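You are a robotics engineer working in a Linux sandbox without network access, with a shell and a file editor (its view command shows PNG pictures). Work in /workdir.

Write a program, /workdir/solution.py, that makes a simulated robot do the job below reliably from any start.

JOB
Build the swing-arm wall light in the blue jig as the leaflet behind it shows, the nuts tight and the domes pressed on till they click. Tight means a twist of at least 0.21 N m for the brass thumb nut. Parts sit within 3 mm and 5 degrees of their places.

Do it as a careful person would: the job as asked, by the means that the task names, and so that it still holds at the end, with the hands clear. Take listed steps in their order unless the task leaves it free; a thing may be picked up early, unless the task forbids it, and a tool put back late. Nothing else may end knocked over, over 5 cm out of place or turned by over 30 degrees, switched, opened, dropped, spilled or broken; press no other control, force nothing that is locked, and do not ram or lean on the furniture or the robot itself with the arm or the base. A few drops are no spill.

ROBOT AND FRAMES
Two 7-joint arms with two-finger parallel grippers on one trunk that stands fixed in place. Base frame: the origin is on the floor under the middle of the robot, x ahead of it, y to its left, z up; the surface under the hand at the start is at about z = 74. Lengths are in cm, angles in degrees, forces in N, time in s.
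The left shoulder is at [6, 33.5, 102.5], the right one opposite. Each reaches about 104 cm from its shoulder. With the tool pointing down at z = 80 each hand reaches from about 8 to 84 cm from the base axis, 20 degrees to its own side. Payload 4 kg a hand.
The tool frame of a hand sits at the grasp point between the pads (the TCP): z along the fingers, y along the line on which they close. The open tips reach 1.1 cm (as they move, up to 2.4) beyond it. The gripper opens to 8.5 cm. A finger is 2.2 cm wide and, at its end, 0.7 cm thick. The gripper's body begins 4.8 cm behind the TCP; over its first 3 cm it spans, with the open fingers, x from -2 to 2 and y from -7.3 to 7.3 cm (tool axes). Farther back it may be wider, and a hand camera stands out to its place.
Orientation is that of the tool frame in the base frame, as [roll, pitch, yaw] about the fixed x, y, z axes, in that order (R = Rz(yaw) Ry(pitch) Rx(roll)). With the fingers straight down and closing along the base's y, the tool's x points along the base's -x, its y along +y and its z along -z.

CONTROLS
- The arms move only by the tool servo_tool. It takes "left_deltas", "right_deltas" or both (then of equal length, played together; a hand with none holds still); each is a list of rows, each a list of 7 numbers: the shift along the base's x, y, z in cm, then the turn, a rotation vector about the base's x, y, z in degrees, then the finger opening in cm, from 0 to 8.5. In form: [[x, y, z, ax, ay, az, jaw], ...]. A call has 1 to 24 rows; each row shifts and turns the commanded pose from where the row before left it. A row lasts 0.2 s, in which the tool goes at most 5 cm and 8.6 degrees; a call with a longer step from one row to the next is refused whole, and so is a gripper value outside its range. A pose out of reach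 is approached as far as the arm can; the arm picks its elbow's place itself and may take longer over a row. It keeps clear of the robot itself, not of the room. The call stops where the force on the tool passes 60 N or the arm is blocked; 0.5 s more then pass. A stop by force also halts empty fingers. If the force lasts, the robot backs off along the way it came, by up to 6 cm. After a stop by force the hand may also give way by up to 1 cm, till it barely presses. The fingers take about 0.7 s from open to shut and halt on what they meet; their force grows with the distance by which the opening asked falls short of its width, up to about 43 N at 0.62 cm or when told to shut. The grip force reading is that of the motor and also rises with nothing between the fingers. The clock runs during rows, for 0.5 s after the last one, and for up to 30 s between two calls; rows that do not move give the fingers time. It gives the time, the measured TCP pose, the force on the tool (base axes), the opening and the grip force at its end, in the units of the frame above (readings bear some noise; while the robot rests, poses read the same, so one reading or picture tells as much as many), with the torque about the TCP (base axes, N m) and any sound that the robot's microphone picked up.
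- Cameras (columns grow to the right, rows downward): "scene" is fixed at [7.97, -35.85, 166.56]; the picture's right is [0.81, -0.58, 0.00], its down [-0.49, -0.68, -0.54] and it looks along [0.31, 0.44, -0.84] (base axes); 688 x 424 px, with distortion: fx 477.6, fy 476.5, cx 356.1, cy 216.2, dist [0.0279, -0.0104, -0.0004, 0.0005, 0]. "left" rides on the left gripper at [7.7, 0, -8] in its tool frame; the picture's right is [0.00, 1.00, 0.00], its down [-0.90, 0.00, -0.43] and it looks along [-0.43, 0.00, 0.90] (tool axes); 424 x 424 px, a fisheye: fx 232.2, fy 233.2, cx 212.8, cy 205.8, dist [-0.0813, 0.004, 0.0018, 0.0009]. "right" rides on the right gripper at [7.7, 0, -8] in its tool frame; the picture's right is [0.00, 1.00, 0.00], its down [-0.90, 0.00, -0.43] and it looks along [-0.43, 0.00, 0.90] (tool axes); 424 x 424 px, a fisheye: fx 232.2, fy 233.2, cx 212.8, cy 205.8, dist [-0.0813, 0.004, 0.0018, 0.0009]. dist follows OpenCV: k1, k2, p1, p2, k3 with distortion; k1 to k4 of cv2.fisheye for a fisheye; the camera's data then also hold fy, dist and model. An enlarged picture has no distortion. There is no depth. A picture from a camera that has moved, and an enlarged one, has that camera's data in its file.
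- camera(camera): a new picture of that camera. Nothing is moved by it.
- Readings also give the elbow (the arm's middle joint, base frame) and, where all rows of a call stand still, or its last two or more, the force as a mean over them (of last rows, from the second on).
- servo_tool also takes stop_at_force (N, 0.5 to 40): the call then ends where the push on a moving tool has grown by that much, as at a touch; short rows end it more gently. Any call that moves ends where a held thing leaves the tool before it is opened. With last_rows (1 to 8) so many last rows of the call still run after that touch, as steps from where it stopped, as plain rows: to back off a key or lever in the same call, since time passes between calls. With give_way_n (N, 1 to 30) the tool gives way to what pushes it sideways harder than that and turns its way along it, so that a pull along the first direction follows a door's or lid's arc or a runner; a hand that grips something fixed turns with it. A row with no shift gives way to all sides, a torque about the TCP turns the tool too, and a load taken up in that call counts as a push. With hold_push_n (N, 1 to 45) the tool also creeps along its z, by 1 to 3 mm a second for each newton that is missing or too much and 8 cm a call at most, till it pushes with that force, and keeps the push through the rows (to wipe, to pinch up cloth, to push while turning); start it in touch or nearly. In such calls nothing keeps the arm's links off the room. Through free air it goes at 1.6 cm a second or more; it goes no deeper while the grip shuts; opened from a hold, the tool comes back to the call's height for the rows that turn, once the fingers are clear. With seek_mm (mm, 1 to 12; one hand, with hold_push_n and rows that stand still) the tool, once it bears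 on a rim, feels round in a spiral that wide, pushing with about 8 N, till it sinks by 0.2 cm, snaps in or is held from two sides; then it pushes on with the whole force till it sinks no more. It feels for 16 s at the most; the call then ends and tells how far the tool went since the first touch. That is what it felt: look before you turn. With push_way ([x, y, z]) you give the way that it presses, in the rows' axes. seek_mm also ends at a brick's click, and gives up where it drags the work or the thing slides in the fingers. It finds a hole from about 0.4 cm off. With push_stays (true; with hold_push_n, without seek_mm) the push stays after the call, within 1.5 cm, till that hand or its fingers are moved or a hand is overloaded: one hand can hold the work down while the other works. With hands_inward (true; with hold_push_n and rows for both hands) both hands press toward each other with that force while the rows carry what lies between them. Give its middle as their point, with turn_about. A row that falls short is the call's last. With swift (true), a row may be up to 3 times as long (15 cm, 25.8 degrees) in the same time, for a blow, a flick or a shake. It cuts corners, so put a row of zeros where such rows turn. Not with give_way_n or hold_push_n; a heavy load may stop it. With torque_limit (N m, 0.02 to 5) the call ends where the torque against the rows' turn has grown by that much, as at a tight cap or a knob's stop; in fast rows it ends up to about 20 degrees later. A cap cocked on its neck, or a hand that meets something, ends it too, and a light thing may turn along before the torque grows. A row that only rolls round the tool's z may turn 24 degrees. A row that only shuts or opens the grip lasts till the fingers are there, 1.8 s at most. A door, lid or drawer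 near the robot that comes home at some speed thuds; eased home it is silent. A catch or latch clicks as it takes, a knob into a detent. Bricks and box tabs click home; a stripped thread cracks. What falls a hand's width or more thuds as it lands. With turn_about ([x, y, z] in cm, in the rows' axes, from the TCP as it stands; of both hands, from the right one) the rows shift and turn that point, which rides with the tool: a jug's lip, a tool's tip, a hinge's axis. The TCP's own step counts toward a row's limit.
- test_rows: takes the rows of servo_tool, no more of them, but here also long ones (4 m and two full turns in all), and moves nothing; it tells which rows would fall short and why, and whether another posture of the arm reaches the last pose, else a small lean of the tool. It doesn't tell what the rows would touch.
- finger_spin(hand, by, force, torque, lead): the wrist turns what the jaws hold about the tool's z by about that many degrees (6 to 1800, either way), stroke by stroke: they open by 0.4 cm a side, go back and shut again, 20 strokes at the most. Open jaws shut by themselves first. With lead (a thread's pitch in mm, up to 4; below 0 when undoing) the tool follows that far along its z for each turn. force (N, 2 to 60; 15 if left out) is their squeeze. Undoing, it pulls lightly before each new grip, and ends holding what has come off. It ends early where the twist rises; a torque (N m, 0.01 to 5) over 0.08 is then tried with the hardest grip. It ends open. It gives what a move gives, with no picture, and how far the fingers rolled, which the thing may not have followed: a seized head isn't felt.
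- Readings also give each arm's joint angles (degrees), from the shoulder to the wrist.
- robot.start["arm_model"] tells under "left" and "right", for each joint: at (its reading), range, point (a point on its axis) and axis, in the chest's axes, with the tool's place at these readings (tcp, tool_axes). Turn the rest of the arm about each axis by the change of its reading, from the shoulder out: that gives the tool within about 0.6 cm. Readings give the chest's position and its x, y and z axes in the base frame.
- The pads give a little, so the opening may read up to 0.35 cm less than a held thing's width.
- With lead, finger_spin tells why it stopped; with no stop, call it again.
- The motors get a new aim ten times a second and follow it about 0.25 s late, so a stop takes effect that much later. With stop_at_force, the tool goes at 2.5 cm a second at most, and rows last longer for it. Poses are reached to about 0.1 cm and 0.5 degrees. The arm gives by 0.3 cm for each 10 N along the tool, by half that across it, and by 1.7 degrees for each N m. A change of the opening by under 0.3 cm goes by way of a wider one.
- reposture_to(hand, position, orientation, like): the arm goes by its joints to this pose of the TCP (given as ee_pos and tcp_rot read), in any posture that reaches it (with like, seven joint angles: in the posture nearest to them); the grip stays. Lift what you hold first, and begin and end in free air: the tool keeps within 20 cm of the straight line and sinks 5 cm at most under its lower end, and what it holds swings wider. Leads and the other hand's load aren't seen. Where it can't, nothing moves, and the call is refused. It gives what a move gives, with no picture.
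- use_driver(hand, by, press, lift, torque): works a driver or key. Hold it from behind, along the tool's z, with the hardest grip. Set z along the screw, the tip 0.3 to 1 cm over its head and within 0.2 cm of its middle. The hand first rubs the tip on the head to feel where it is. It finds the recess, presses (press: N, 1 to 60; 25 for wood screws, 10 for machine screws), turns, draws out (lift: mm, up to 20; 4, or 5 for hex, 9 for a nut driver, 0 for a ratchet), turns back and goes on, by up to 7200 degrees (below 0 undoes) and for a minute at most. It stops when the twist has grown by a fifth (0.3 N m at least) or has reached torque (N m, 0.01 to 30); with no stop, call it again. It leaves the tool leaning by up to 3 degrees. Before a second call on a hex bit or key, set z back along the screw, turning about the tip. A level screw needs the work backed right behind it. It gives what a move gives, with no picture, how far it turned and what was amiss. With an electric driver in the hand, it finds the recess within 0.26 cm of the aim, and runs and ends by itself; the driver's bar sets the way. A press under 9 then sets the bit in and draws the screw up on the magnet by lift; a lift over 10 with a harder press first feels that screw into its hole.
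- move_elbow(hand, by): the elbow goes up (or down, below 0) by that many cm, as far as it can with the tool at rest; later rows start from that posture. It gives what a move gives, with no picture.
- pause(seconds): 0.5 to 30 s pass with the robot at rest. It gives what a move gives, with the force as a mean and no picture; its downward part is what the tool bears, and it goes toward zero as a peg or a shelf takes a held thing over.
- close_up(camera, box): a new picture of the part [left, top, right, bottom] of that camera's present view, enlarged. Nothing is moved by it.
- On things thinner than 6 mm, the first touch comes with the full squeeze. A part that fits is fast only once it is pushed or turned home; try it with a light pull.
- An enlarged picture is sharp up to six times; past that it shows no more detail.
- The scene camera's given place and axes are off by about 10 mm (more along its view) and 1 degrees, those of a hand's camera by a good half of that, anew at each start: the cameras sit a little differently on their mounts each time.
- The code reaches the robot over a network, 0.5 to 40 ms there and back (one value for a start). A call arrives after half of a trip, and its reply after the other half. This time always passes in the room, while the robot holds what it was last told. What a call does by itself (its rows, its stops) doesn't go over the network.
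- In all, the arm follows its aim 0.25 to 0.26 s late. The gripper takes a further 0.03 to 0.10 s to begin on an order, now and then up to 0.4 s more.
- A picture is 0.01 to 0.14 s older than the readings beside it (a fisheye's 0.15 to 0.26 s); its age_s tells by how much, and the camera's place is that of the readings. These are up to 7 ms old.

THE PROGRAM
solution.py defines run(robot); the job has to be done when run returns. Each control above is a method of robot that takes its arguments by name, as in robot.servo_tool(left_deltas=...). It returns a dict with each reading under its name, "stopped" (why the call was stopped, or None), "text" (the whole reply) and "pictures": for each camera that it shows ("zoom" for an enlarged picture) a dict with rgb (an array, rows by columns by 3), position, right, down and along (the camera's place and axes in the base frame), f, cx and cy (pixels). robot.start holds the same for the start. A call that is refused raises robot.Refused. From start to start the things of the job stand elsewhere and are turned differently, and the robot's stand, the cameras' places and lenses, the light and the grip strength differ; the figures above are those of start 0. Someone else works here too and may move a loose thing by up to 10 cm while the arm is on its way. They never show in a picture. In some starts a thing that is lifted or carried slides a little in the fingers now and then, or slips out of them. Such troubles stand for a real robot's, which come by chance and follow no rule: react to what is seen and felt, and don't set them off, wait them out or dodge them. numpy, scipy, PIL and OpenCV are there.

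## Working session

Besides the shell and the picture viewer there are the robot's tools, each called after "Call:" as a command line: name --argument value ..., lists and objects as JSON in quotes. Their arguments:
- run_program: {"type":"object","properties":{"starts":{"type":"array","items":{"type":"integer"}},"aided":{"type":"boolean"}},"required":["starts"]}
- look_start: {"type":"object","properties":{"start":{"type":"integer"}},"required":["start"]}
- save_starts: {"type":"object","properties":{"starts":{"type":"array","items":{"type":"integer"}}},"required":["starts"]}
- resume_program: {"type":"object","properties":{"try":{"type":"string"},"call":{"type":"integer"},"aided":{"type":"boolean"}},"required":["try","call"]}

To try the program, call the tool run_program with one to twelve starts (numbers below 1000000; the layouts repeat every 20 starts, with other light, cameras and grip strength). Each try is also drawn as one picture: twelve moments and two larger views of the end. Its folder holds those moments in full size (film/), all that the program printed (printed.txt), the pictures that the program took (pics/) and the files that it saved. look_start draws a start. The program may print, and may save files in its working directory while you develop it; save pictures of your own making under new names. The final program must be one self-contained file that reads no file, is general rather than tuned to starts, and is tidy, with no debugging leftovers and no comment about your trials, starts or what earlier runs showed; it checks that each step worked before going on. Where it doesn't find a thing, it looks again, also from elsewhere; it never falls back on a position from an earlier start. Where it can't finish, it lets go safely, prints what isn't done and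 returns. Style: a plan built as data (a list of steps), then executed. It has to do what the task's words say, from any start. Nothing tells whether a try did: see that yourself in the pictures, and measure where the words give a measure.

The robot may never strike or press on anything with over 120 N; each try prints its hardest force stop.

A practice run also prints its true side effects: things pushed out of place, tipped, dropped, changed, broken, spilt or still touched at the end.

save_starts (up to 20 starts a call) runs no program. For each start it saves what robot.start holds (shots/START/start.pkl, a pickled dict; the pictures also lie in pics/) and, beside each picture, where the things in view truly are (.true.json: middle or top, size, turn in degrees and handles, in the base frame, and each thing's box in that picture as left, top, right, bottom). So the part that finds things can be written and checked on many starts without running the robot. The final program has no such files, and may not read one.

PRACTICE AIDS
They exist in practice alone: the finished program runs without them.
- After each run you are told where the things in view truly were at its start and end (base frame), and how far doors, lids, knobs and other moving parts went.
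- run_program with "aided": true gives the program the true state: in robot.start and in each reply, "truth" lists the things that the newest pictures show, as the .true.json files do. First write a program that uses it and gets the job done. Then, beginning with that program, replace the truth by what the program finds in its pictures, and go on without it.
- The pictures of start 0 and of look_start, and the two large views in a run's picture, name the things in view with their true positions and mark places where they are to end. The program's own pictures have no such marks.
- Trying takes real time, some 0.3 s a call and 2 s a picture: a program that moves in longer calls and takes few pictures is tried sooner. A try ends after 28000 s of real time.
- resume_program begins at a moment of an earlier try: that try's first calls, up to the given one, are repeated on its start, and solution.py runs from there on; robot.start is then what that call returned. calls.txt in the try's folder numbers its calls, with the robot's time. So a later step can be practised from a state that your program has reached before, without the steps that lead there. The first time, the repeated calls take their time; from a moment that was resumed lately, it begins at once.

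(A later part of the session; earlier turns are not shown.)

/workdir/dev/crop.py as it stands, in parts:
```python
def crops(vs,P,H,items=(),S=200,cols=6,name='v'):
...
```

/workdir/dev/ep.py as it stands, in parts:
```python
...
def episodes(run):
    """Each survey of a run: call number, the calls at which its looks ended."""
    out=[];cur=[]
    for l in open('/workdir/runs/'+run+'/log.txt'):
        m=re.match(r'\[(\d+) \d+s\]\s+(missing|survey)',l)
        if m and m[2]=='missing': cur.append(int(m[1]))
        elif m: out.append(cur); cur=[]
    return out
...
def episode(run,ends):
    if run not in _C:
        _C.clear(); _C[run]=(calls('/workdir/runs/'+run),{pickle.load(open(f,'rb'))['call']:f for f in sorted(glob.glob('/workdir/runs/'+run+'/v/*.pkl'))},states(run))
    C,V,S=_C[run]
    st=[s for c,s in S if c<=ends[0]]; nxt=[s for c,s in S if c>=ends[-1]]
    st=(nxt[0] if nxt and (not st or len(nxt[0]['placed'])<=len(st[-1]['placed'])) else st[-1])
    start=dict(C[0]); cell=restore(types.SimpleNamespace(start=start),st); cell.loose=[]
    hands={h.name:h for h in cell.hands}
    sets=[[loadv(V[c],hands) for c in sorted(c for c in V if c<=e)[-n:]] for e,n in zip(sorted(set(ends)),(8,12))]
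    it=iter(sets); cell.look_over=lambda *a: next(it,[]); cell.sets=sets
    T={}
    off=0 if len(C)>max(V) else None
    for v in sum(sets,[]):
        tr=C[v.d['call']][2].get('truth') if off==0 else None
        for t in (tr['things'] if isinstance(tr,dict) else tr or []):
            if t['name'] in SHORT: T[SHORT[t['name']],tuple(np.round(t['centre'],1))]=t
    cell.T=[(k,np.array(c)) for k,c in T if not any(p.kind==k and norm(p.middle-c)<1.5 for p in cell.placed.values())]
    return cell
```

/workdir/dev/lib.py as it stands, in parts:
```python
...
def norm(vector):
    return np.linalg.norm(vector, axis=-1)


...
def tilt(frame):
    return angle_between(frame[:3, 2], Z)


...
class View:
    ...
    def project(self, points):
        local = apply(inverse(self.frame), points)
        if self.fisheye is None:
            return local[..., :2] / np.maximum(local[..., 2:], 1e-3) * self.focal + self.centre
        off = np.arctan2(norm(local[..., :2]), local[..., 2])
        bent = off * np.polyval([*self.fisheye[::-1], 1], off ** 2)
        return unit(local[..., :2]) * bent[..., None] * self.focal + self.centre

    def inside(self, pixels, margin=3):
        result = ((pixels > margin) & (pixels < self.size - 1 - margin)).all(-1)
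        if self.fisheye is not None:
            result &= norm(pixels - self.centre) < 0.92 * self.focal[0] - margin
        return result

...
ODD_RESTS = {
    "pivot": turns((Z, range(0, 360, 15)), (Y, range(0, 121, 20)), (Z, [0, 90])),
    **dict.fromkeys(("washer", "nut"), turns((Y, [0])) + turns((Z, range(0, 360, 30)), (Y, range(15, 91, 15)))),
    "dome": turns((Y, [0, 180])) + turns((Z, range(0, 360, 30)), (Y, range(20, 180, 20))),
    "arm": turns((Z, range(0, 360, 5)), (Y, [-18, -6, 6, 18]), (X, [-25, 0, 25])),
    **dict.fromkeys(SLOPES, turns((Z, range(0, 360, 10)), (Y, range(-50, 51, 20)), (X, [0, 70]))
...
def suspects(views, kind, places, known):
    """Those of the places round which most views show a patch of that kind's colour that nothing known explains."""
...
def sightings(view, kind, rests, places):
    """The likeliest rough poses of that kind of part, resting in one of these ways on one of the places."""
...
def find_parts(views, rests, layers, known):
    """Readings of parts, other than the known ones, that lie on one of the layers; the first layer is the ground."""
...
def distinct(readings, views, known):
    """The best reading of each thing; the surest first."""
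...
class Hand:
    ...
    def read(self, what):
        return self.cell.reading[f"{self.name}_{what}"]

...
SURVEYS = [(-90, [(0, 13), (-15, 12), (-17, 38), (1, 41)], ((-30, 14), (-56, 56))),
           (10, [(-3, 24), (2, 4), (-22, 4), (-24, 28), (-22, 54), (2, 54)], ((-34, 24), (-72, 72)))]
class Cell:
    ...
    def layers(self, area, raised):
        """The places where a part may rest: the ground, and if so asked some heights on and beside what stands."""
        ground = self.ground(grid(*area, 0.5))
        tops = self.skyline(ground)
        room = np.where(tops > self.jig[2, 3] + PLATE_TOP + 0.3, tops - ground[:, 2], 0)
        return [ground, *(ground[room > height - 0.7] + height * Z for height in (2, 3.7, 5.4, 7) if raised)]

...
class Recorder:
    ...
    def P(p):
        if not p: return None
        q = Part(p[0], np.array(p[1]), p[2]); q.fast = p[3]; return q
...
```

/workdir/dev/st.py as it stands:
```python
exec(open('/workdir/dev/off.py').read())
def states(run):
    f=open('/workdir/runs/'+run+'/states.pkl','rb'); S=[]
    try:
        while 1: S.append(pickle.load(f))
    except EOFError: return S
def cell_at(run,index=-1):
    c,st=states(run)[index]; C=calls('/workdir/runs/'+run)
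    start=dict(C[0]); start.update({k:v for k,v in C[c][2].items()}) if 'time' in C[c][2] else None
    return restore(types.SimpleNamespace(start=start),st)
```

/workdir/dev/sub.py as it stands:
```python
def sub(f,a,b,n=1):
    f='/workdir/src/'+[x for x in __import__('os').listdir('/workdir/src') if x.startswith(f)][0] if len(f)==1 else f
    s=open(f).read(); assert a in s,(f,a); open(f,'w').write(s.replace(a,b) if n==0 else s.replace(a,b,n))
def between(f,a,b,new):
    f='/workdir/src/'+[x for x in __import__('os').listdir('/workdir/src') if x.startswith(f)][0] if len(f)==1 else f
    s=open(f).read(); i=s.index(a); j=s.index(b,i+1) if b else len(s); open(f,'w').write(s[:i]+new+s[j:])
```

```bash
cd /workdir && cat src/b_pictures.py; cat dev/vf.py dev/crop.py
```

```text
# ---------------------------------------------------------------- pictures and edge fitting

WAYS = 12


def ramp(value, none, full):
    return np.clip((value - none) / (full - none), 0, 1)


class View:
    """A picture with its camera; the hand knows that camera's offset from its given place, and its colour cast."""

    def __init__(self, picture, hand):
        self.given = pose(picture["position"], Rotation.from_matrix(
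            np.c_[picture["right"], picture["down"], picture["along"]]).as_matrix())
        self.hand = hand
        self.focal = np.array([picture["f"], picture.get("fy", picture["f"])])
        self.centre = np.array([picture["cx"], picture["cy"]])
        self.fisheye = picture["dist"] if picture.get("model") == "fisheye" else None
        self.rgb = picture["rgb"]
        self.size = np.array(self.rgb.shape[1::-1])
        self.lab = cv2.cvtColor(cv2.GaussianBlur(self.rgb.astype(np.float32) / 255, (0, 0), 0.7), cv2.COLOR_RGB2Lab)
        self.blockers, self.maps = [], {}

    @property
    def frame(self):
        return nudged(self.given, self.hand.mount)

    @property
    def eye(self):
        return self.frame[:3, 3]

    def project(self, points):
        local = apply(inverse(self.frame), points)
        if self.fisheye is None:
            return local[..., :2] / np.maximum(local[..., 2:], 1e-3) * self.focal + self.centre
        off = np.arctan2(norm(local[..., :2]), local[..., 2])
        bent = off * np.polyval([*self.fisheye[::-1], 1], off ** 2)
        return unit(local[..., :2]) * bent[..., None] * self.focal + self.centre

    def inside(self, pixels, margin=3):
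        result = ((pixels > margin) & (pixels < self.size - 1 - margin)).all(-1)
        if self.fisheye is not None:
            result &= norm(pixels - self.centre) < 0.92 * self.focal[0] - margin
        return result

    def sample(self, pixels):
        maps = pixels.reshape(len(pixels), -1, 2).astype(np.float32)
        colours = cv2.remap(self.lab, maps, None, cv2.INTER_LINEAR, borderMode=cv2.BORDER_REPLICATE)
        return colours.reshape(*pixels.shape[:-1], 3)

    def scale(self, point):
        """Pixels for each cm at that point."""
        sight = point - self.eye
        slant = 1.0 if self.fisheye is not None else max(unit(sight) @ self.given[:3, 2], 0.5)
        return self.focal[0] / norm(sight) / slant ** 1.5

    def edge_maps(self, spread=1):
        """For a few directions: how clearly (0 to 255) an edge faces that way within spread pixels of each pixel."""
        if spread not in self.maps:
            du, dv = (cv2.Sobel(self.lab, -1, *order, scale=1 / 8) * np.float32([1, 1.5, 1.5])
                      for order in ((1, 0), (0, 1)))
            uu, vv, uv = (du * du).sum(2), (dv * dv).sum(2), (du * dv).sum(2)
            change, way = np.sqrt(np.hypot(uu - vv, 2 * uv)), 0.5 * np.arctan2(2 * uv, uu - vv)
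            clear = 255 * ramp(change - 0.7 * cv2.blur(change, (7, 7)), 0.3, 1.8)
            patch = cv2.getStructuringElement(cv2.MORPH_ELLIPSE, (2 * spread + 1, 2 * spread + 1))
            maps = [clear * np.clip(2.2 * np.cos(2 * (way - k * np.pi / WAYS)) - 1.1, 0, 1) for k in range(WAYS)]
            maps = [cv2.GaussianBlur(cv2.dilate(layer, patch), (0, 0), 0.6 * spread) for layer in maps]
            self.maps[spread] = np.rint(maps).astype(np.uint8)
        return self.maps[spread]

    def colour_maps(self):
        """How well each pixel suits black, brass, red or any colour.

        Glare makes black grey and brass white; brass that mirrors the blue jig is dark green."""
        smooth = cv2.GaussianBlur(self.rgb.astype(np.float32), (0, 0), 0.8)
        rgb = np.log((smooth + 4) / (self.hand.wood + 4))
        light, red, yellow = rgb[..., 1], rgb[..., 0] - rgb[..., 1] + 0.16, rgb[..., 1] - rgb[..., 2] + 0.26
        black = np.maximum(ramp(light, -0.7, -1.1), 0.8 * ramp(np.hypot(red, yellow), 0.17, 0.09))
        glare = np.maximum(ramp(light, 0.2, 0.4), ramp(smooth[..., 1], 238, 250))
        green = ramp(yellow - red, 0.0, 0.15) * ramp(light, -0.45, -0.75) * ramp(red, 0.0, -0.08)
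        brass = np.maximum(ramp(yellow, 0.33, 0.48), 0.8 * np.maximum(glare, green))
        return np.float32([black * ramp(yellow, 0.5, 0.35), brass, ramp(red, 0.35, 0.55), np.full_like(red, 0.7)])

    def suits(self, colours, points):
        """How well, on the whole, these points show those colours."""
        u, v = np.clip(self.project(points), 0, self.size - 1).astype(int).T
        return self.colour_maps[colours, v, u].mean()

    def unexplained(self, colour, things):
        """How well each pixel suits that colour, leaving out where these things show it."""
        result = self.colour_maps[colour].copy()
        for shape, frame in things:
            for solid in itertools.compress(shape.solids, np.equal(shape.colours, colour)):
                outline = cv2.convexHull(np.clip(self.project(apply(frame, solid)), -2000, 2000).astype(np.int32))
                cv2.polylines(cv2.fillConvexPoly(result, outline, 0), [outline], True, 0, 3)
        return result

    def unblocked(self, points, others=()):
        free = np.ones(len(points), bool)
        for shape, frame in [*self.blockers, *others]:
            back = inverse(frame)
            free &= shape.hits(apply(back, self.eye), apply(back, points), 0.03).min(0) > 0.995
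        return free


Edges = namedtuple("Edges", "index points normals pixels strength")


def find_edges(view, shape, frame, reach, others=()):
    """Looks within reach (cm) across each of the shape's edges for the change of colour that belongs to it."""
    index = shape.edges_seen_from(apply(inverse(frame), view.eye))
    points = apply(frame, shape.points[index])
    pixels = view.project(points)
    along = view.project(apply(frame, shape.points[index] + 0.01 * shape.tangents[index])) - pixels
    scale = view.scale(frame[:3, 3])
    keep = view.inside(pixels) & view.unblocked(points, others) & (norm(along) > 0.002 * scale)
    if keep.sum() < 6:
        return None
    index, pixels, along = index[keep], pixels[keep], unit(along[keep])
    normals = along[:, ::-1] * [1, -1]
    width = max(reach * scale, 2.0)
    stride = max(width / 14, 0.6)
    count = int(width / stride) + 2
    steps = np.arange(-count, count + 1) * stride
    run = np.linspace(-1, 1, 5) * np.clip(0.09 * scale, 1.0, 4.0)
    colours = view.sample(pixels[:, None, None] + steps[:, None, None] * normals[:, None, None]
                          + run[:, None] * along[:, None, None]) * [1, 1.5, 1.5]
    across = (colours[:, 2:] - colours[:, :-2]).mean(2)
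    change = norm(across) / (2 * min(stride, 1.0))
    peak = (change[:, 1:-1] >= change[:, :-2]) & (change[:, 1:-1] > change[:, 2:])
    worth = peak * np.sqrt(change[:, 1:-1]) * np.exp(-0.7 * (steps[2:-2] / width) ** 2)
    best, rows = worth.argmax(1) + 1, np.arange(len(index))
    before, top, after = change[rows, best - 1], change[rows, best], change[rows, best + 1]
    fine = np.clip(0.5 * (after - before) / np.maximum(2 * top - before - after, 1e-6), -0.5, 0.5)
    offsets = steps[best + 1] + fine * stride
    strength = np.clip((top - 0.6) / 2.0, 0, 1) * (worth.max(1) > 0)
    return Edges(index, shape.points[index], normals, pixels + offsets[:, None] * normals, strength)


def misfit(view, edges, frame):
    """How far (cm) each edge point of the shape at that pose lies from the edge found for it."""
    errors = ((view.project(apply(frame, edges.points)) - edges.pixels) * edges.normals).sum(1)
    return errors / view.scale(frame[:3, 3])


def solve(errors_of, weights, stiffness, offset, tolerance):
    """One robust Gauss-Newton step; stiffness pulls offset + step toward zero."""
    errors = errors_of(np.zeros(len(stiffness)))
    slopes = np.array([errors_of(step) - errors for step in 1e-3 * np.eye(len(stiffness))]).T / 1e-3
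    step = np.zeros(len(stiffness))
    for _ in range(5):
        trust = weights / (1 + ((errors + slopes @ step) / tolerance) ** 2) ** 2 / tolerance ** 2
        step = -np.linalg.solve((slopes.T * trust) @ slopes + np.diag(stiffness),
                                (slopes.T * trust) @ errors + stiffness * offset)
    return step


def match_patch(view, shape, frame, reach, centre, radius):
    """Where that point of the shape shows: the one shift, within reach (cm), that best suits the edges round it."""
    index = shape.edges_seen_from(apply(inverse(frame), view.eye))
    index = index[norm(shape.points[index] - centre) < radius]
    pixels = view.project(apply(frame, shape.points[index]))
    along = view.project(apply(frame, shape.points[index] + 0.01 * shape.tangents[index])) - pixels
    span = int(reach * view.scale(apply(frame, centre)))
    maps = np.pad(view.edge_maps(), ((0, 0), (span, span), (span, span)))
    total = np.zeros((2 * span + 1, 2 * span + 1), np.float32)
    seen = view.inside(pixels)
    for (u, v), way in zip(pixels[seen].round().astype(int), edge_ways(along[seen])):
        total += maps[way, v:v + 2 * span + 1, u:u + 2 * span + 1]
    pixel = view.project(apply(frame, centre)) + np.unravel_index(total.argmax(), total.shape)[::-1] - span
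    return Edges([0, 1], np.array([centre, centre]), np.eye(2), np.array([pixel, pixel]), np.full(2, seen.mean()))


def edge_ways(along):
    return np.round(np.arctan2(along[..., 0], -along[..., 1]) / np.pi * WAYS).astype(int) % WAYS
exec(open('/workdir/dev/off.py').read())
# vf.py run cols k numbers...   (numbers may be a-b); G: draw gripper too
run_=sorted(glob.glob('runs/'+sys.argv[1]+'*'),key=len)[0] if not sys.argv[1].startswith('runs') else sys.argv[1]
nums=[]; G='G' in sys.argv; N='N' in sys.argv
for a in sys.argv[4:]:
    if a in 'GN': continue
    a=[int(x) for x in a.split('-')]; nums+=range(a[0],a[-1]+1)
F=[]
try:
    f=open(run_+'/fits.pkl','rb')
    while 1: F.append(pickle.load(f))
except (EOFError,FileNotFoundError): pass
ims=[]
for n in nums:
    v=loadv(run_+'/v/%03d.pkl'%n); it=[(SHAPES[k],T) for m,k,T in F if m==n and not N]; cols=[(0,255,0)]*len(it)
    if G: it+=v.blockers; cols+=[(255,0,255)]
    ims.append(draw(v,it,float(sys.argv[3]),label='%d c%d'%(n,v.d['call']),cols=cols))
sheet(ims,int(sys.argv[2]))
def crops(vs,P,H,items=(),S=200,cols=6,name='v'):
    ims=[]
    for v in vs:
        q=v.project(np.array(P))
        if not v.inside(q): continue
        r=H*v.scale(np.array(P)); k=S/2/r; M=np.array([[k,0,S/2-k*q[0]],[0,k,S/2-k*q[1]]])
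        c=cv2.warpAffine(np.ascontiguousarray(v.rgb[:,:,::-1]),M,(S,S),flags=cv2.INTER_CUBIC)
        for s,T in items:
            i=s.edges_seen_from(apply(inverse(T),v.eye))
            for p in v.project(apply(T,s.points[i])):
                cv2.circle(c,tuple(int(x) for x in np.round((M@[*p,1])*16)),12,(0,255,0),-1,cv2.LINE_AA,4)
        cv2.putText(c,str(v.number),(3,14),0,.45,(0,0,255),1); ims.append(c)
    sheet(ims,cols,name)
```

```bash
cd /workdir && export OMP_NUM_THREADS=1 && cat > dev/u1.py <<'E'
exec(open('/workdir/dev/ep.py').read())
run,i=sys.argv[1],int(sys.argv[2]); P=np.array(eval(sys.argv[3])); H=float(sys.argv[4])
E=episodes(run); print(len(E),E)
cell=episode(run,E[i]); print(cell.T); print([(s[:2],p.middle) for s,p in cell.placed.items()])
crops(sum(cell.sets,[]),P,H,S=300,cols=4)
E
python3 dev/u1.py 030_start55 -1 "[60.3,-7.4,83.9]" 5
```

```text
9 [[61], [120], [318], [514, 522], [762, 784], [836, 857, 946, 978], [1030, 1074, 1167, 1201], [1268, 1321, 1413, 1444], [1499, 1551, 1651, 1687]]
[('dome', array([43.5, -9.4, 76.3])), ('nut', array([60.3, -7.4, 83.9])), ('dome', array([ 43.5, -16.7,  76.3])), ('dome', array([ 43.5, -24. ,  76.3]))]
[(('pivot', ('right',)), array([ 51.4 , -22.78,  81.03])), (('pivot', ('left',)), array([51.45, 11.78, 81.03])), (('pivot', ('middle',)), array([59.34, -5.51, 81.03])), (('arm', ('left', 'middle')), array([55.62,  2.85, 79.42])), (('lamp', ('right',)), array([ 56.35, -22.68,  79.38])), (('washer', ('right',)), array([ 51.44, -22.71,  80.52])), (('washer', ('left',)), array([51.59, 11.77, 80.52])), (('washer', ('middle',)), array([59.58, -5.5 , 80.52])), (('bracket', ('left',)), array([54.69, 11.61, 81.6 ])), (('arm', ('right', 'middle')), array([ 55.65, -13.83,  81.62])), (('nut', ('right',)), array([ 51.47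, -22.72,  83.31])), (('nut', ('left',)), array([51.47, 11.73, 83.25]))]
```

View /workdir/view/v.png

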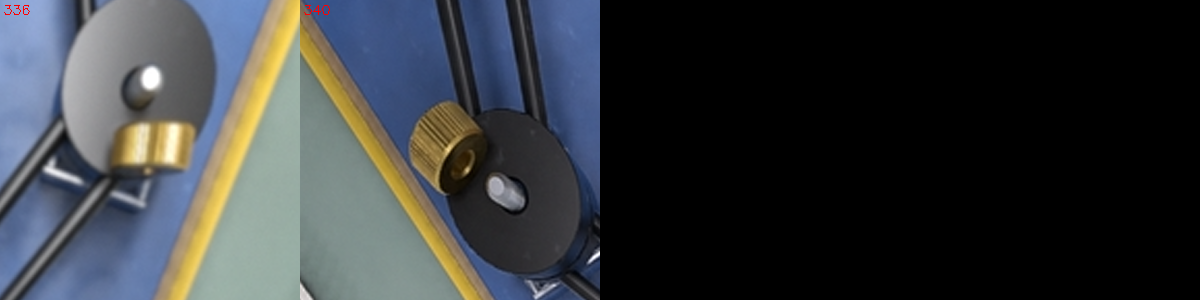

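```bash
cd /workdir && export OMP_NUM_THREADS=1 && python3 - <<'E'
exec(open('/workdir/dev/sub.py').read())
s=open('dev/ep.py').read()
s=s.replace("for e,n in zip(sorted(set(ends)),(8,12))]","for e,n in zip(ends[::2],(8,12))]")
open('dev/ep.py','w').write(s)
E
cat > dev/u2.py <<'E'
exec(open('/workdir/dev/ep.py').read())
run,i,kind=sys.argv[1],int(sys.argv[2]),sys.argv[3]; P=np.array(eval(sys.argv[4]))
E=episodes(run); cell=episode(run,E[i]); views=[]
known=list(cell.placed.values()); others=[(p.shape,p.frame) for p in known]
for vs,(w,sp,area) in zip(cell.sets,SURVEYS):
    views+=vs; print([v.number for v in views if v.inside(v.project(P))])
    L=cell.layers(area,True)
    for l in L:
        l=l[norm(l[:,:2]-P[:2])<4]
        if not len(l): continue
        s=suspects(views,kind,l,others); print(' layer',l[:,2].mean().round(1),len(l),len(s))
        if len(s):
            for v in views:
                for p in sightings(v,kind,ODD_RESTS[kind],s)[:2]: print('     ',v.number,p.middle-P,'%.2f t%.0f'%(p.quality,tilt(p.frame)))
    F=find_parts(views,{kind:ODD_RESTS[kind]},L,known)
    print([( (p.middle-P).round(1),round(p.quality,2),round(tilt(p.frame))) for p in F if norm(p.middle-P)<4])
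    D=distinct(F,views,known)
    print([( (p.middle-P).round(1),round(p.quality,2),round(tilt(p.frame))) for p in D if norm(p.middle-P)<4])
E
time python3 dev/u2.py 030_start55 -1 nut "[60.3,-7.4,83.9]"
```

```text
[336, 340]
 layer 76.4 202 16
 layer 78.4 202 47
      336 [ 3.67  1.37 -3.97] 0.44 t75
      336 [ 3.67 -0.63 -3.97] 0.41 t75
      340 [ 1.67 -2.13 -4.81] 0.57 t0
      340 [ 3.67  0.87 -3.97] 0.45 t75
 layer 80.1 201 75
      336 [ 3.67  1.37 -2.27] 0.61 t75
      336 [ 3.67 -1.13 -2.27] 0.60 t75
      340 [ 0.67 -1.13 -3.11] 0.66 t0
      340 [ 3.17  1.37 -2.27] 0.46 t75
 layer 81.8 201 97
      336 [ 3.17 -0.63 -0.57] 0.55 t75
      336 [ 3.17  1.37 -0.57] 0.55 t75
      340 [ 0.17 -0.63 -1.41] 0.70 t0
      340 [ 2.67  0.37 -0.57] 0.55 t75
 layer 83.4 105 66
      336 [-0.33 -0.13  0.94] 0.50 t90
      336 [2.17 1.37 1.03] 0.42 t75
      340 [-0.33 -0.13  0.19] 0.70 t0
      340 [2.17 1.87 1.03] 0.48 t75
[(array([ 0., -0.,  0.]), np.float64(0.59), 90), (array([2. , 1.2, 0.6]), np.float64(0.23), 75), (array([ 3.3, -0.5, -1.7]), np.float64(0.23), 76), (array([ 0.8, -1. , -2.2]), np.float64(0.28), 90), (array([2. , 1.6, 0.4]), np.float64(0.21), 75), (array([ 3. ,  1.6, -0.6]), np.float64(0.26), 72), (array([1.7, 1. , 1.6]), np.float64(0.2), 75)]
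[]
[336, 340, 377, 383]
 layer 76.4 202 4
 layer 78.4 202 23
      336 [ 3.67  0.87 -3.97] 0.44 t75
      336 [ 3.67 -1.13 -3.97] 0.41 t75
      340 [ 1.67 -1.63 -4.06] 0.54 t90
      340 [ 3.67  0.87 -3.97] 0.44 t75
 layer 80.1 201 54
      336 [ 3.67  0.37 -2.27] 0.60 t75
      336 [ 0.17  0.37 -3.11] 0.51 t0
      340 [ 0.67 -1.13 -3.11] 0.66 t0
      340 [ 3.17  1.37 -2.27] 0.46 t75
      377 [ 0.17  0.37 -3.11] 0.53 t0
      383 [ 0.17 -0.13 -2.36] 0.63 t90
 layer 81.8 201 86
      336 [ 3.17 -0.63 -0.57] 0.55 t75
      336 [ 3.17  1.37 -0.57] 0.55 t75
      340 [ 0.17 -0.63 -1.41] 0.69 t0
      340 [ 2.67  0.37 -0.57] 0.55 t75
      377 [ 0.17  0.37 -1.41] 0.47 t0
      383 [ 0.17 -0.13 -0.66] 0.60 t90
 layer 83.4 105 44
      336 [-0.33 -0.13  0.94] 0.50 t90
      336 [2.17 1.37 1.03] 0.44 t75
      340 [-0.33 -0.13  0.19] 0.70 t0
      340 [2.17 1.87 1.03] 0.48 t75
      377 [-0.33 -0.13  0.94] 0.48 t90
      383 [0.17 0.37 0.76] 0.51 t30
[(array([0. , 0. , 0.1]), np.float64(0.61), 88), (array([ 0.1, -0. ,  0. ]), np.float64(0.61), 90), (array([ 3. , -0.2, -2.2]), np.float64(0.12), 70), (array([ 3.3, -0.3, -1.7]), np.float64(0.14), 76), (array([1.3, 2.9, 2.4]), np.float64(0.13), 82), (array([ 1.7, -0.3, -2.3]), np.float64(0.13), 62), (array([ 2.9,  1.7, -0.3]), np.float64(0.15), 73), (array([1.5, 0.9, 2.1]), np.float64(0.15), 75)]
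[]
real	1m31.973s
user	1m29.340s
sys	0m0.321s
```

```bash
cd /workdir && export OMP_NUM_THREADS=1 && grep -n -A22 "def hits" src/a_geometry.py; python3 dev/u1.py 030_start58 -1 "[61,-4,84.3]" 15; time python3 dev/u2.py 030_start58 -1 arm "[61,-4,84.3]"
```

```text
124:    def hits(self, eye, points, margin=0.0):
125-        """For each solid and point: how far along the line from the eye to the point it is entered (inf: never)."""
126-        entries = []
127-        for planes in self.planes:
128-            start = planes[:, :3] @ eye + planes[:, 3] - margin
129-            rate = (points - eye) @ planes[:, :3].T
130-            where = -start / np.where(np.abs(rate) < 1e-9, 1e-9, rate)
131-            enter = np.where(rate < 0, where, 0).max(1)
132-            leave = np.where(rate < 0, np.inf, where).min(1)
133-            entries.append(np.where((enter > 0) & (enter < leave), enter, np.inf))
134-        return np.array(entries)
135-
136-    def gap(self, points):
137-        """Roughly the distance of each point from the surface; below zero inside."""
138-        return np.min([(points @ planes[:, :3].T + planes[:, 3]).max(1) for planes in self.planes], axis=0)
139-
140-    def edges_seen_from(self, eye):
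141-        """The indices of the edge points that show."""
142-        sight = eye - self.points
143-        front_a, front_b = (sight * self.side_a).sum(1) > 0, (sight * self.side_b).sum(1) > 0
144-        index = np.flatnonzero((front_a != front_b) | (self.crease & front_a))
145-        return index[self.hits(eye, self.points[index], -0.02).min(0) > 0.999]
9 [[61], [147], [330], [534, 534, 572, 572], [628, 636, 674, 674], [730, 730, 776, 776], [832, 832, 872, 872], [928, 928, 974, 974], [1030, 1030, 1082, 1082]]
[('arm', array([61. , -4. , 84.3])), ('washer', array([64.5,  4.4, 80.5])), ('washer', array([ 56.5, -12.7,  80.6])), ('nut', array([41.7,  0.6, 75.8])), ('dome', array([48.5,  0.6, 76.3])), ('nut', array([41.1, -5.6, 75.8])), ('dome', array([48.5, -6.7, 76.3])), ('nut', array([ 42.6, -15.9,  75.8])), ('dome', array([ 48.5, -14. ,  76.3]))]
[(('pivot', ('right',)), array([ 56.52, -12.66,  81.09])), (('pivot', ('left',)), array([56.58, 21.75, 81.09])), (('pivot', ('middle',)), array([64.49,  4.43, 81.09])), (('arm', ('left', 'middle')), array([60.7 , 12.89, 79.47])), (('lamp', ('right',)), array([ 61.43, -12.66,  79.46])), (('washer', ('left',)), array([56.51, 21.69, 80.57])), (('bracket', ('left',)), array([59.79, 21.73, 81.63]))]
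[245, 246]
 layer 76.5 195 181
      245 [-0.98 -2.5  -5.69] 0.75 t6
      245 [ 1.02  2.   -5.69] 0.65 t6
      246 [ 3.02 -2.5  -5.69] 0.58 t6
      246 [ 0.52 -2.5  -2.76] 0.51 t30
      249 [ 1.52 -1.   -5.69] 0.43 t6
      249 [ 2.52  1.5  -5.69] 0.39 t6
 layer 78.5 19 19
      245 [ 1.52  3.   -3.69] 0.57 t6
      245 [-1.48 -3.5  -3.69] 0.50 t6
      246 [-0.98 -3.   -0.87] 0.37 t30
 layer 80.2 4 4
      245 [ 1.52  3.5  -1.99] 0.49 t6
      246 [ 2.52  3.   -1.99] 0.43 t6
[(array([ 1.3,  3. , -2. ]), np.float64(0.22), 8), (array([ 0.4, -2.1, -3.1]), np.float64(0.25), 31), (array([ 1.3,  3.5, -0.4]), np.float64(0.29), 7), (array([ 1.9,  3.3, -1. ]), np.float64(0.26), 5)]
[]
[245, 246, 257, 258, 264]
 layer 76.5 195 192
      245 [-0.98 -2.5  -5.69] 0.75 t6
      245 [ 1.02  2.   -5.69] 0.65 t6
      246 [ 3.02 -2.5  -5.69] 0.58 t6
      246 [ 0.52 -2.5  -2.76] 0.51 t30
      249 [ 1.52 -1.   -5.69] 0.43 t6
      249 [ 2.52  1.5  -5.69] 0.39 t6
      257 [-1.98  1.   -5.69] 0.59 t6
      257 [-1.48 -1.   -2.87] 0.46 t30
      258 [-2.48 -3.   -5.69] 0.65 t6
      258 [-0.48  1.   -5.69] 0.60 t6
      264 [-0.48 -0.   -5.69] 0.62 t6
      264 [-1.48 -2.5  -5.69] 0.57 t6
 layer 78.5 19 19
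      245 [ 1.52  3.   -3.69] 0.57 t6
      245 [-1.48 -3.5  -3.69] 0.50 t6
      246 [-0.98 -3.   -0.87] 0.37 t30
      257 [ 0.02  3.5  -3.69] 0.40 t6
      257 [-2.48 -3.   -3.69] 0.37 t6
      258 [-1.98 -3.   -3.69] 0.59 t6
      258 [ 0.52  3.   -3.69] 0.43 t6
      264 [-1.48 -3.   -3.69] 0.47 t6
      264 [ 1.02  3.   -3.69] 0.41 t6
 layer 80.2 4 4
      245 [ 1.52  3.5  -1.99] 0.49 t6
      246 [ 2.52  3.   -1.99] 0.43 t6
      257 [ 1.02  3.5  -1.99] 0.37 t6
      258 [ 1.02  3.5  -1.99] 0.45 t6
      264 [ 1.52  3.5  -1.99] 0.44 t6
[(array([ 1.1,  3. , -1.9]), np.float64(0.25), 6), (array([-1.5, -3. , -2.2]), np.float64(0.26), 5), (array([ 0.4, -2.1, -3.1]), np.float64(0.19), 31), (array([-1.1, -2. , -2. ]), np.float64(0.28), 7), (array([-1.1, -1.7, -1.6]), np.float64(0.24), 26), (array([ 1.3,  3.5, -0.3]), np.float64(0.29), 5), (array([ 1. ,  3.2, -1.9]), np.float64(0.22), 11), (array([ 0.2,  2.6, -2.3]), np.float64(0.25), 7), (array([ 1.1,  2.7, -0.6]), np.float64(0.3), 8)]
[]
real	3m53.053s
user	3m14.193s
sys	0m28.551s
```

View /workdir/view/v.png

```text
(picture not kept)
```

```bash
cd /workdir && cp -r src /tmp/src_030 && grep -n "skyline\|\.ground(\|\.claims(\|take_stock\|over_jig" src/*.py dev/x_*.py | cut -c1-170 && cat src/f_grips.py
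```

```text
src/c_finder.py:231:        if any(done.quality > 0.75 and done.claims(part, [view]) for done in [*known, *fitted]):
src/c_finder.py:251:        if part.quality > POSSIBLE and not any(other.claims(part, views) for other in [*known, *kept]):
src/d_hand.py:155:            needed = heights + (self.cell.skyline(points) - points[..., 2]).max(1) + 1.5 + self.load.shape.radius / 4
src/e_cell.py:186:        ground = self.ground(grid(*area, 0.5))
src/e_cell.py:187:        tops = self.skyline(ground)
src/e_cell.py:228:        floor = self.ground(apply(inverse(self.jig), [part.middle]) * [1, 1, 0])[0, 2]
src/e_cell.py:244:    def skyline(self, points):
src/e_cell.py:254:    def over_jig(self, points):
src/f_grips.py:147:        places = cell.ground((spots[:, None] + offsets).reshape(-1, 3)).reshape(len(spots), -1, 3)
src/f_grips.py:154:                  for place, gap in zip(cell.ground(spots[level]), gaps.min(1)) if gap > 1.2]
src/g_skills.py:235:    fallen = sorted((part for part in cell.loose if part.quality > SURE and cell.over_jig(part.corners)),
src/g_skills.py:385:def take_stock(cell, begun):
src/h_plan.py:35:                take_stock(cell, {*cell.placed, *(failed.slot for failed in failures)})
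dev/x_tq.py:28:            dbg("TROUBLE", why); take_stock(cell, {slots[1]})


# ---------------------------------------------------------------- choosing a part, a hand and a grip

# The fingers close on `width` at `point` of the part, and their tips go past it by one of the overlaps. The tool may
# be turned by the spins about the part's z, by the rolls about its x, and by the pitches about the line of closing.
Site = namedtuple("Site", "width point overlaps spins rolls pitches")
ANY_SPIN, SOME_ROLL = range(0, 360, 15), (0, 10, -10, 20, -20, 32, -32)
SITES = {
    "pivot": Site(1.0, (0, 0, 4.6), (1.3,), ANY_SPIN, (0,), (0, 12, -12, 24, -24)),
    "washer": Site(4.0, (0, 0, 0), (0.22, 0.09), ANY_SPIN, (0,), (0,)),
    "nut": Site(2.8, (0, 0, 0), (0.35,), ANY_SPIN, (0,), (0,)),
    "dome": Site(4.6, (0, 0, 0.6), (0.38,), ANY_SPIN, (0,), (0,)),
    "arm": Site(3.6, (1.5, 0, 0), (0.65,), (0, 180), (0,), (0,)),
    "lamp": Site(2.78, (4.15, 0, 0), (0.8, 0.4), (0, 180), SOME_ROLL, (0, 8, -8)),
    "bracket": Site(1.18, (3.85, 0, 0), (0.7, 0.35), (0, 180), SOME_ROLL, (0, 8, -8)),
}
# These will do to set a part down on a free spot, the right way up, but not to build it in.
EYE_SITES = [Site(4.6, (0, 0, 0), (0.6,), range(0, 360, 30), (0,), range(-75, 76, 15)),
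             Site(1.72, (0, 0, 0), (0.6,), (0, 180), (90, -90), range(-90, 91, 15))]
ROUGH_SITES = {
    "pivot": [Site(1.0, (0, 0, 3.6), (0.8, 0.35), ANY_SPIN, (0,), range(-105, 106, 15))],
    "washer": [SITES["washer"]._replace(pitches=range(-90, 91, 15))],
    "nut": [SITES["nut"]._replace(overlaps=(0.6, 0.2), pitches=range(-90, 91, 15)),
            Site(1.3, (0, 0, 0), (0.7,), range(0, 360, 180), (90, -90), range(0, 360, 15))],
    "dome": [SITES["dome"]._replace(overlaps=(0.7, 0.35), pitches=range(-180, 180, 10))],
    "arm": [SITES["arm"]._replace(point=(x, 0, 0), pitches=(0, 15, -15)) for x in (1.5, -1.0, 4.0, -3.5)],
    **{kind: [*(SITES[kind]._replace(point=(x, 0, 0), rolls=range(-120, 121, 12), pitches=(0, 20, -20))
                for x in places), *EYE_SITES]
       for kind, places in (("lamp", (4.15, 5.3, 6.4)), ("bracket", (3.85, 5.0, 6.0)))},
}
# A washer is so thin that the tips go on by this much more, even if they then scrape on what it lies on.
SCRAPE = {"washer": 0.2}
# A part that is let go at up to this tilt falls back into its usual rest.
SELF_RIGHTING = 42
Choice = namedtuple("Choice", "cost part hand site grip opening target", defaults=(None, None))


def seats(cell, slot):
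    """The poses in which the part for this slot may end."""
    def centre(pocket):
        pivot = cell.placed.get(PIVOTS[pocket])
        place = apply(cell.jig, (*POCKETS[pocket], slot.height))
        return place if pivot is None or slot.kind == "pivot" else np.r_[pivot.frame[:2, 3], place[2]]

    ends = [centre(pocket) for pocket in slot.pockets]
    if slot.kind == "arm":
        yaws = [heading(ends[1] - ends[0])]
    elif slot.kind in SLOPES:
        yaws = [heading(apply(cell.jig, (*FORKS[slot.pockets[0]], 0)) - ends[0])]
    else:
        yaws = heading(cell.jig[:3, 0]) + np.arange(0, 360, 180 if slot.kind == "pivot" else 15)
    return [pose(np.mean(ends, axis=0), turn(yaw * Z)) for yaw in yaws]


def from_below(grip):
    return lean_of(grip) > 160


def strain(hand, tool):
    """How awkward that pose is for the arm; infinite if it, or the way in to it, is out of reach."""
    if tool[2, 2] > -0.05 or not (hand.may_reach(tool) and hand.may_reach(shifted(tool, 10 * Z))):
        return np.inf
    stretch = norm(tool[:3, 3] - 30.95 * tool[:3, 2] - hand.shoulder)
    return (hand.wrist_turn(tool) / 135) ** 4 + (lean_of(tool) / 30) ** 2 + (stretch / 66) ** 8 + (28 / stretch) ** 8


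@functools.lru_cache(maxsize=None)
def grips_at(site):
    """The tool's poses in the part's frame, each with its cost."""
    grips = []
    for overlap, roll, pitch, spin in itertools.product(site.overlaps, site.rolls, site.pitches, site.spins):
        axes = turn(roll * X) @ turn(spin * Z) @ DOWN @ turn(pitch * Y)
        grips.append((pose(site.point - (tip_depth(site.width) - overlap) * axes[:, 2], axes),
                      abs(pitch) / 30 + abs(roll) / 100 + 2 * site.overlaps.index(overlap)))
    return grips


def ways_to_grip(cell, parts, sites, most_lean=45):
    """All choices within the arms' reach. The earlier sites cost less; so do grips unlike those that have failed."""
    options = []
    for (rank, site), hand, part in itertools.product(enumerate(sites), cell.hands, parts):
        for grip, cost in grips_at(site):
            tool = part.frame @ grip
            cost += strain(hand, tool) + rank / 2 + 4 * max(0.7 - part.quality, 0)
            cost += sum(penalty for other, failed, penalty in cell.setbacks if other is hand
                        and norm(tool[:3, 3] - failed[:3, 3]) < 2 and np.trace(tool[:3, :3] @ failed[:3, :3].T) > 2.87)
            if np.isfinite(cost) and lean_of(tool) < most_lean:
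                options.append(Choice(cost, part, hand, site, grip))
    return options


def with_opening(cell, option):
    """The option with the widest useful opening at which the fingers can come in and close; None if they cannot."""
    tool, width, things = option.part.frame @ option.grip, option.site.width, cell.things(option.part)
    if collides(option.grip, width + 0.9, [(option.part.shape, pose())], 0):
        return None
    for margin, extra in ((0.4, 0.0), (0.1, 1.5)):
        if not (collides(tool, width, things, margin) or collides(tool @ pose(-10 * Z), WIDE_OPEN, things, margin)):
            for room in (2.0, 1.4, 0.9):
                if not any(collides(tool @ pose(-back * Z), width + room, things, margin) for back in (0, 1.5, 4)):
                    return option._replace(cost=option.cost + extra + 2.0 - room, opening=width + room)
    return None


def cramped(tool, width, things):
    """Whether the fingers would have no room to let go there and draw back."""
    return any(collides(shifted(tool, 0.35 * Z) @ pose(-back * Z), width + 0.8, things, 0.05) for back in (0, 5))


def choose(cell, options, targets):
    """The best of the options for bringing a part to one of the targets; None if none will do."""
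    best = None
    options = [option._replace(cost=option.cost + norm(option.part.middle - targets[0][:3, 3]) / 6)
               for option in options]
    for option in sorted(options, key=lambda option: option.cost):
        limit, things = np.inf if best is None else best.cost, cell.things(option.part)
        if option.cost >= limit:
            break
        ends = sorted(((strain(option.hand, end @ option.grip), end) for end in targets), key=lambda entry: entry[0])
        if option.cost + ends[0][0] < limit and (option := with_opening(cell, option)):
            best = next((option._replace(cost=option.cost + cost, target=end) for cost, end in ends
                         if option.cost + cost < limit and not cramped(end @ option.grip, option.site.width, things)),
                        best)
    return best


def in_reach(cell, choice):
    """Asks the robot whether the arm can go the whole way; if not, that grip is not considered again."""
    start, end = choice.part.frame @ choice.grip, choice.target @ choice.grip
    cell.make_room_for(choice.hand)
    if choice.hand.can_go(start @ pose(-10 * Z), start, shifted(start, 5 * Z), shifted(end, 9 * Z), end):
        return True
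    dbg("   out of reach", choice.hand.name, start[:3, 3], end[:3, 3], cell.robot.last_text[:200])  #D
    cell.setbacks.append((choice.hand, start, np.inf))
    return False


def free_rests(cell, part, on_plate):
    """Poses in which the part would rest by itself on the board, or also on the jig's plate; roomy, near ones first."""
    spots, rests = grid((-19, 7), (-36, 37), 2.0), []
    for yaw in range(0, 360, 30):
        axes = turn(yaw * Z) @ turn(SLOPES.get(part.kind, 0) * Y)
        corners = (part.shape.corners - part.shape.middle) @ axes.T
        outline = corners[ConvexHull(corners[:, :2]).vertices[::3]] * [1, 1, 0]
        offsets = np.vstack([outline * share for share in (1.15, 0.7, 0.35)])
        places = cell.ground((spots[:, None] + offsets).reshape(-1, 3)).reshape(len(spots), -1, 3)
        level = (np.ptp(places[..., 2], axis=1) < 0.01) & (on_plate | (places[:, 0, 2] < cell.jig[2, 3] + 0.5))
        things = [(shape, frame) for shape, frame in cell.things(part) if shape not in (BOARD, TABLE)]
        gaps = np.min([shape.gap(apply(inverse(frame), places[level].reshape(-1, 3) + height * Z))
                       for shape, frame in things for height in (1.3, 3.5, 5.5)], axis=0).reshape(level.sum(), -1)
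        rests += [(norm(place - part.middle) / 8 - min(gap, 4),
                   pose(place - corners[:, 2].min() * Z, cell.jig[:3, :3] @ axes) @ pose(-part.shape.middle))
                  for place, gap in zip(cell.ground(spots[level]), gaps.min(1)) if gap > 1.2]
    return [rest for _, rest in sorted(rests, key=lambda entry: entry[0])]


def set_down_at(cell, option, rest, most_tilt):
    """The option with a target over that rest, tilted if that spares the tool some lean; None if it cannot be done."""
    shape, middle = option.part.shape, pose(apply(rest, option.part.shape.middle))
    upright = turn_onto((rest @ option.grip)[:3, 2], -Z)
    slant = turn(np.clip(norm(upright) - 20, 0, most_tilt) * unit(upright))
    target = middle @ pose(axes=slant) @ inverse(middle) @ rest
    lowest = min(apply(target, shape.corners)[:, 2].min(),
                 apply(target @ option.grip, gripper(option.site.width + 1.1).corners)[:, 2].min() - 0.1)
    target = shifted(target, (apply(rest, shape.corners)[:, 2].min() - lowest) * Z)
    tool = target @ option.grip
    if strain(option.hand, tool) < 3 + (lean_of(tool) / 30) ** 2:
        if not cramped(tool, option.site.width + 0.6, cell.things(option.part)):
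            return option._replace(target=target)
    return None


def leads_on(cell, part, rest, targets):
    """Whether the part could be brought from that rest to one of the targets."""
    frame, part.frame = part.frame, rest
    choice = choose(cell, ways_to_grip(cell, [part], [SITES[part.kind]]), targets)
    part.frame = frame
    return choice is not None


def roomy(cell, options, key):
    """Those of the options for which the fingers have room, in the order of the key."""
    return filter(None, (with_opening(cell, option) for option in sorted(options, key=key)))


def relay(cell, part, targets, on_plate):
    """A way to move the part to a free spot, at best one that rights it for the way to a target; None if none is."""
    def lean_left(option):
        return max(lean_of(option.grip) - SELF_RIGHTING, 0)

    options = ways_to_grip(cell, [part], ROUGH_SITES[part.kind], most_lean=85)
    if tilt(part.frame) > 125:
        return next(roomy(cell, [option._replace(target=part.frame) for option in options if from_below(option.grip)],
                          lambda option: option.cost - lean_of(option.grip) / 10), None)
    options = [option._replace(cost=option.cost + (lean_left(option) / 30) ** 2) for option in options]
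    righting = roomy(cell, [option for option in options if lean_left(option) < 86], lambda option: option.cost)
    upright = roomy(cell, options, lambda option: lean_of(part.frame @ option.grip))
    rests, second_best = free_rests(cell, part, on_plate)[:300], None
    for most_tilt, ranked in ((SELF_RIGHTING, righting), (180, upright)):
        free = sorted(itertools.islice(ranked, 12), key=lambda option: option.cost)
        ends = ((rest, next(filter(None, (set_down_at(cell, option, rest, most_tilt) for option in free)), None))
                for rest in rests)
        for rest, choice in itertools.islice(((rest, choice) for rest, choice in ends if choice), 50):
            if leads_on(cell, part, rest, targets):
                return choice
            second_best = second_best or choice
    return second_best
```

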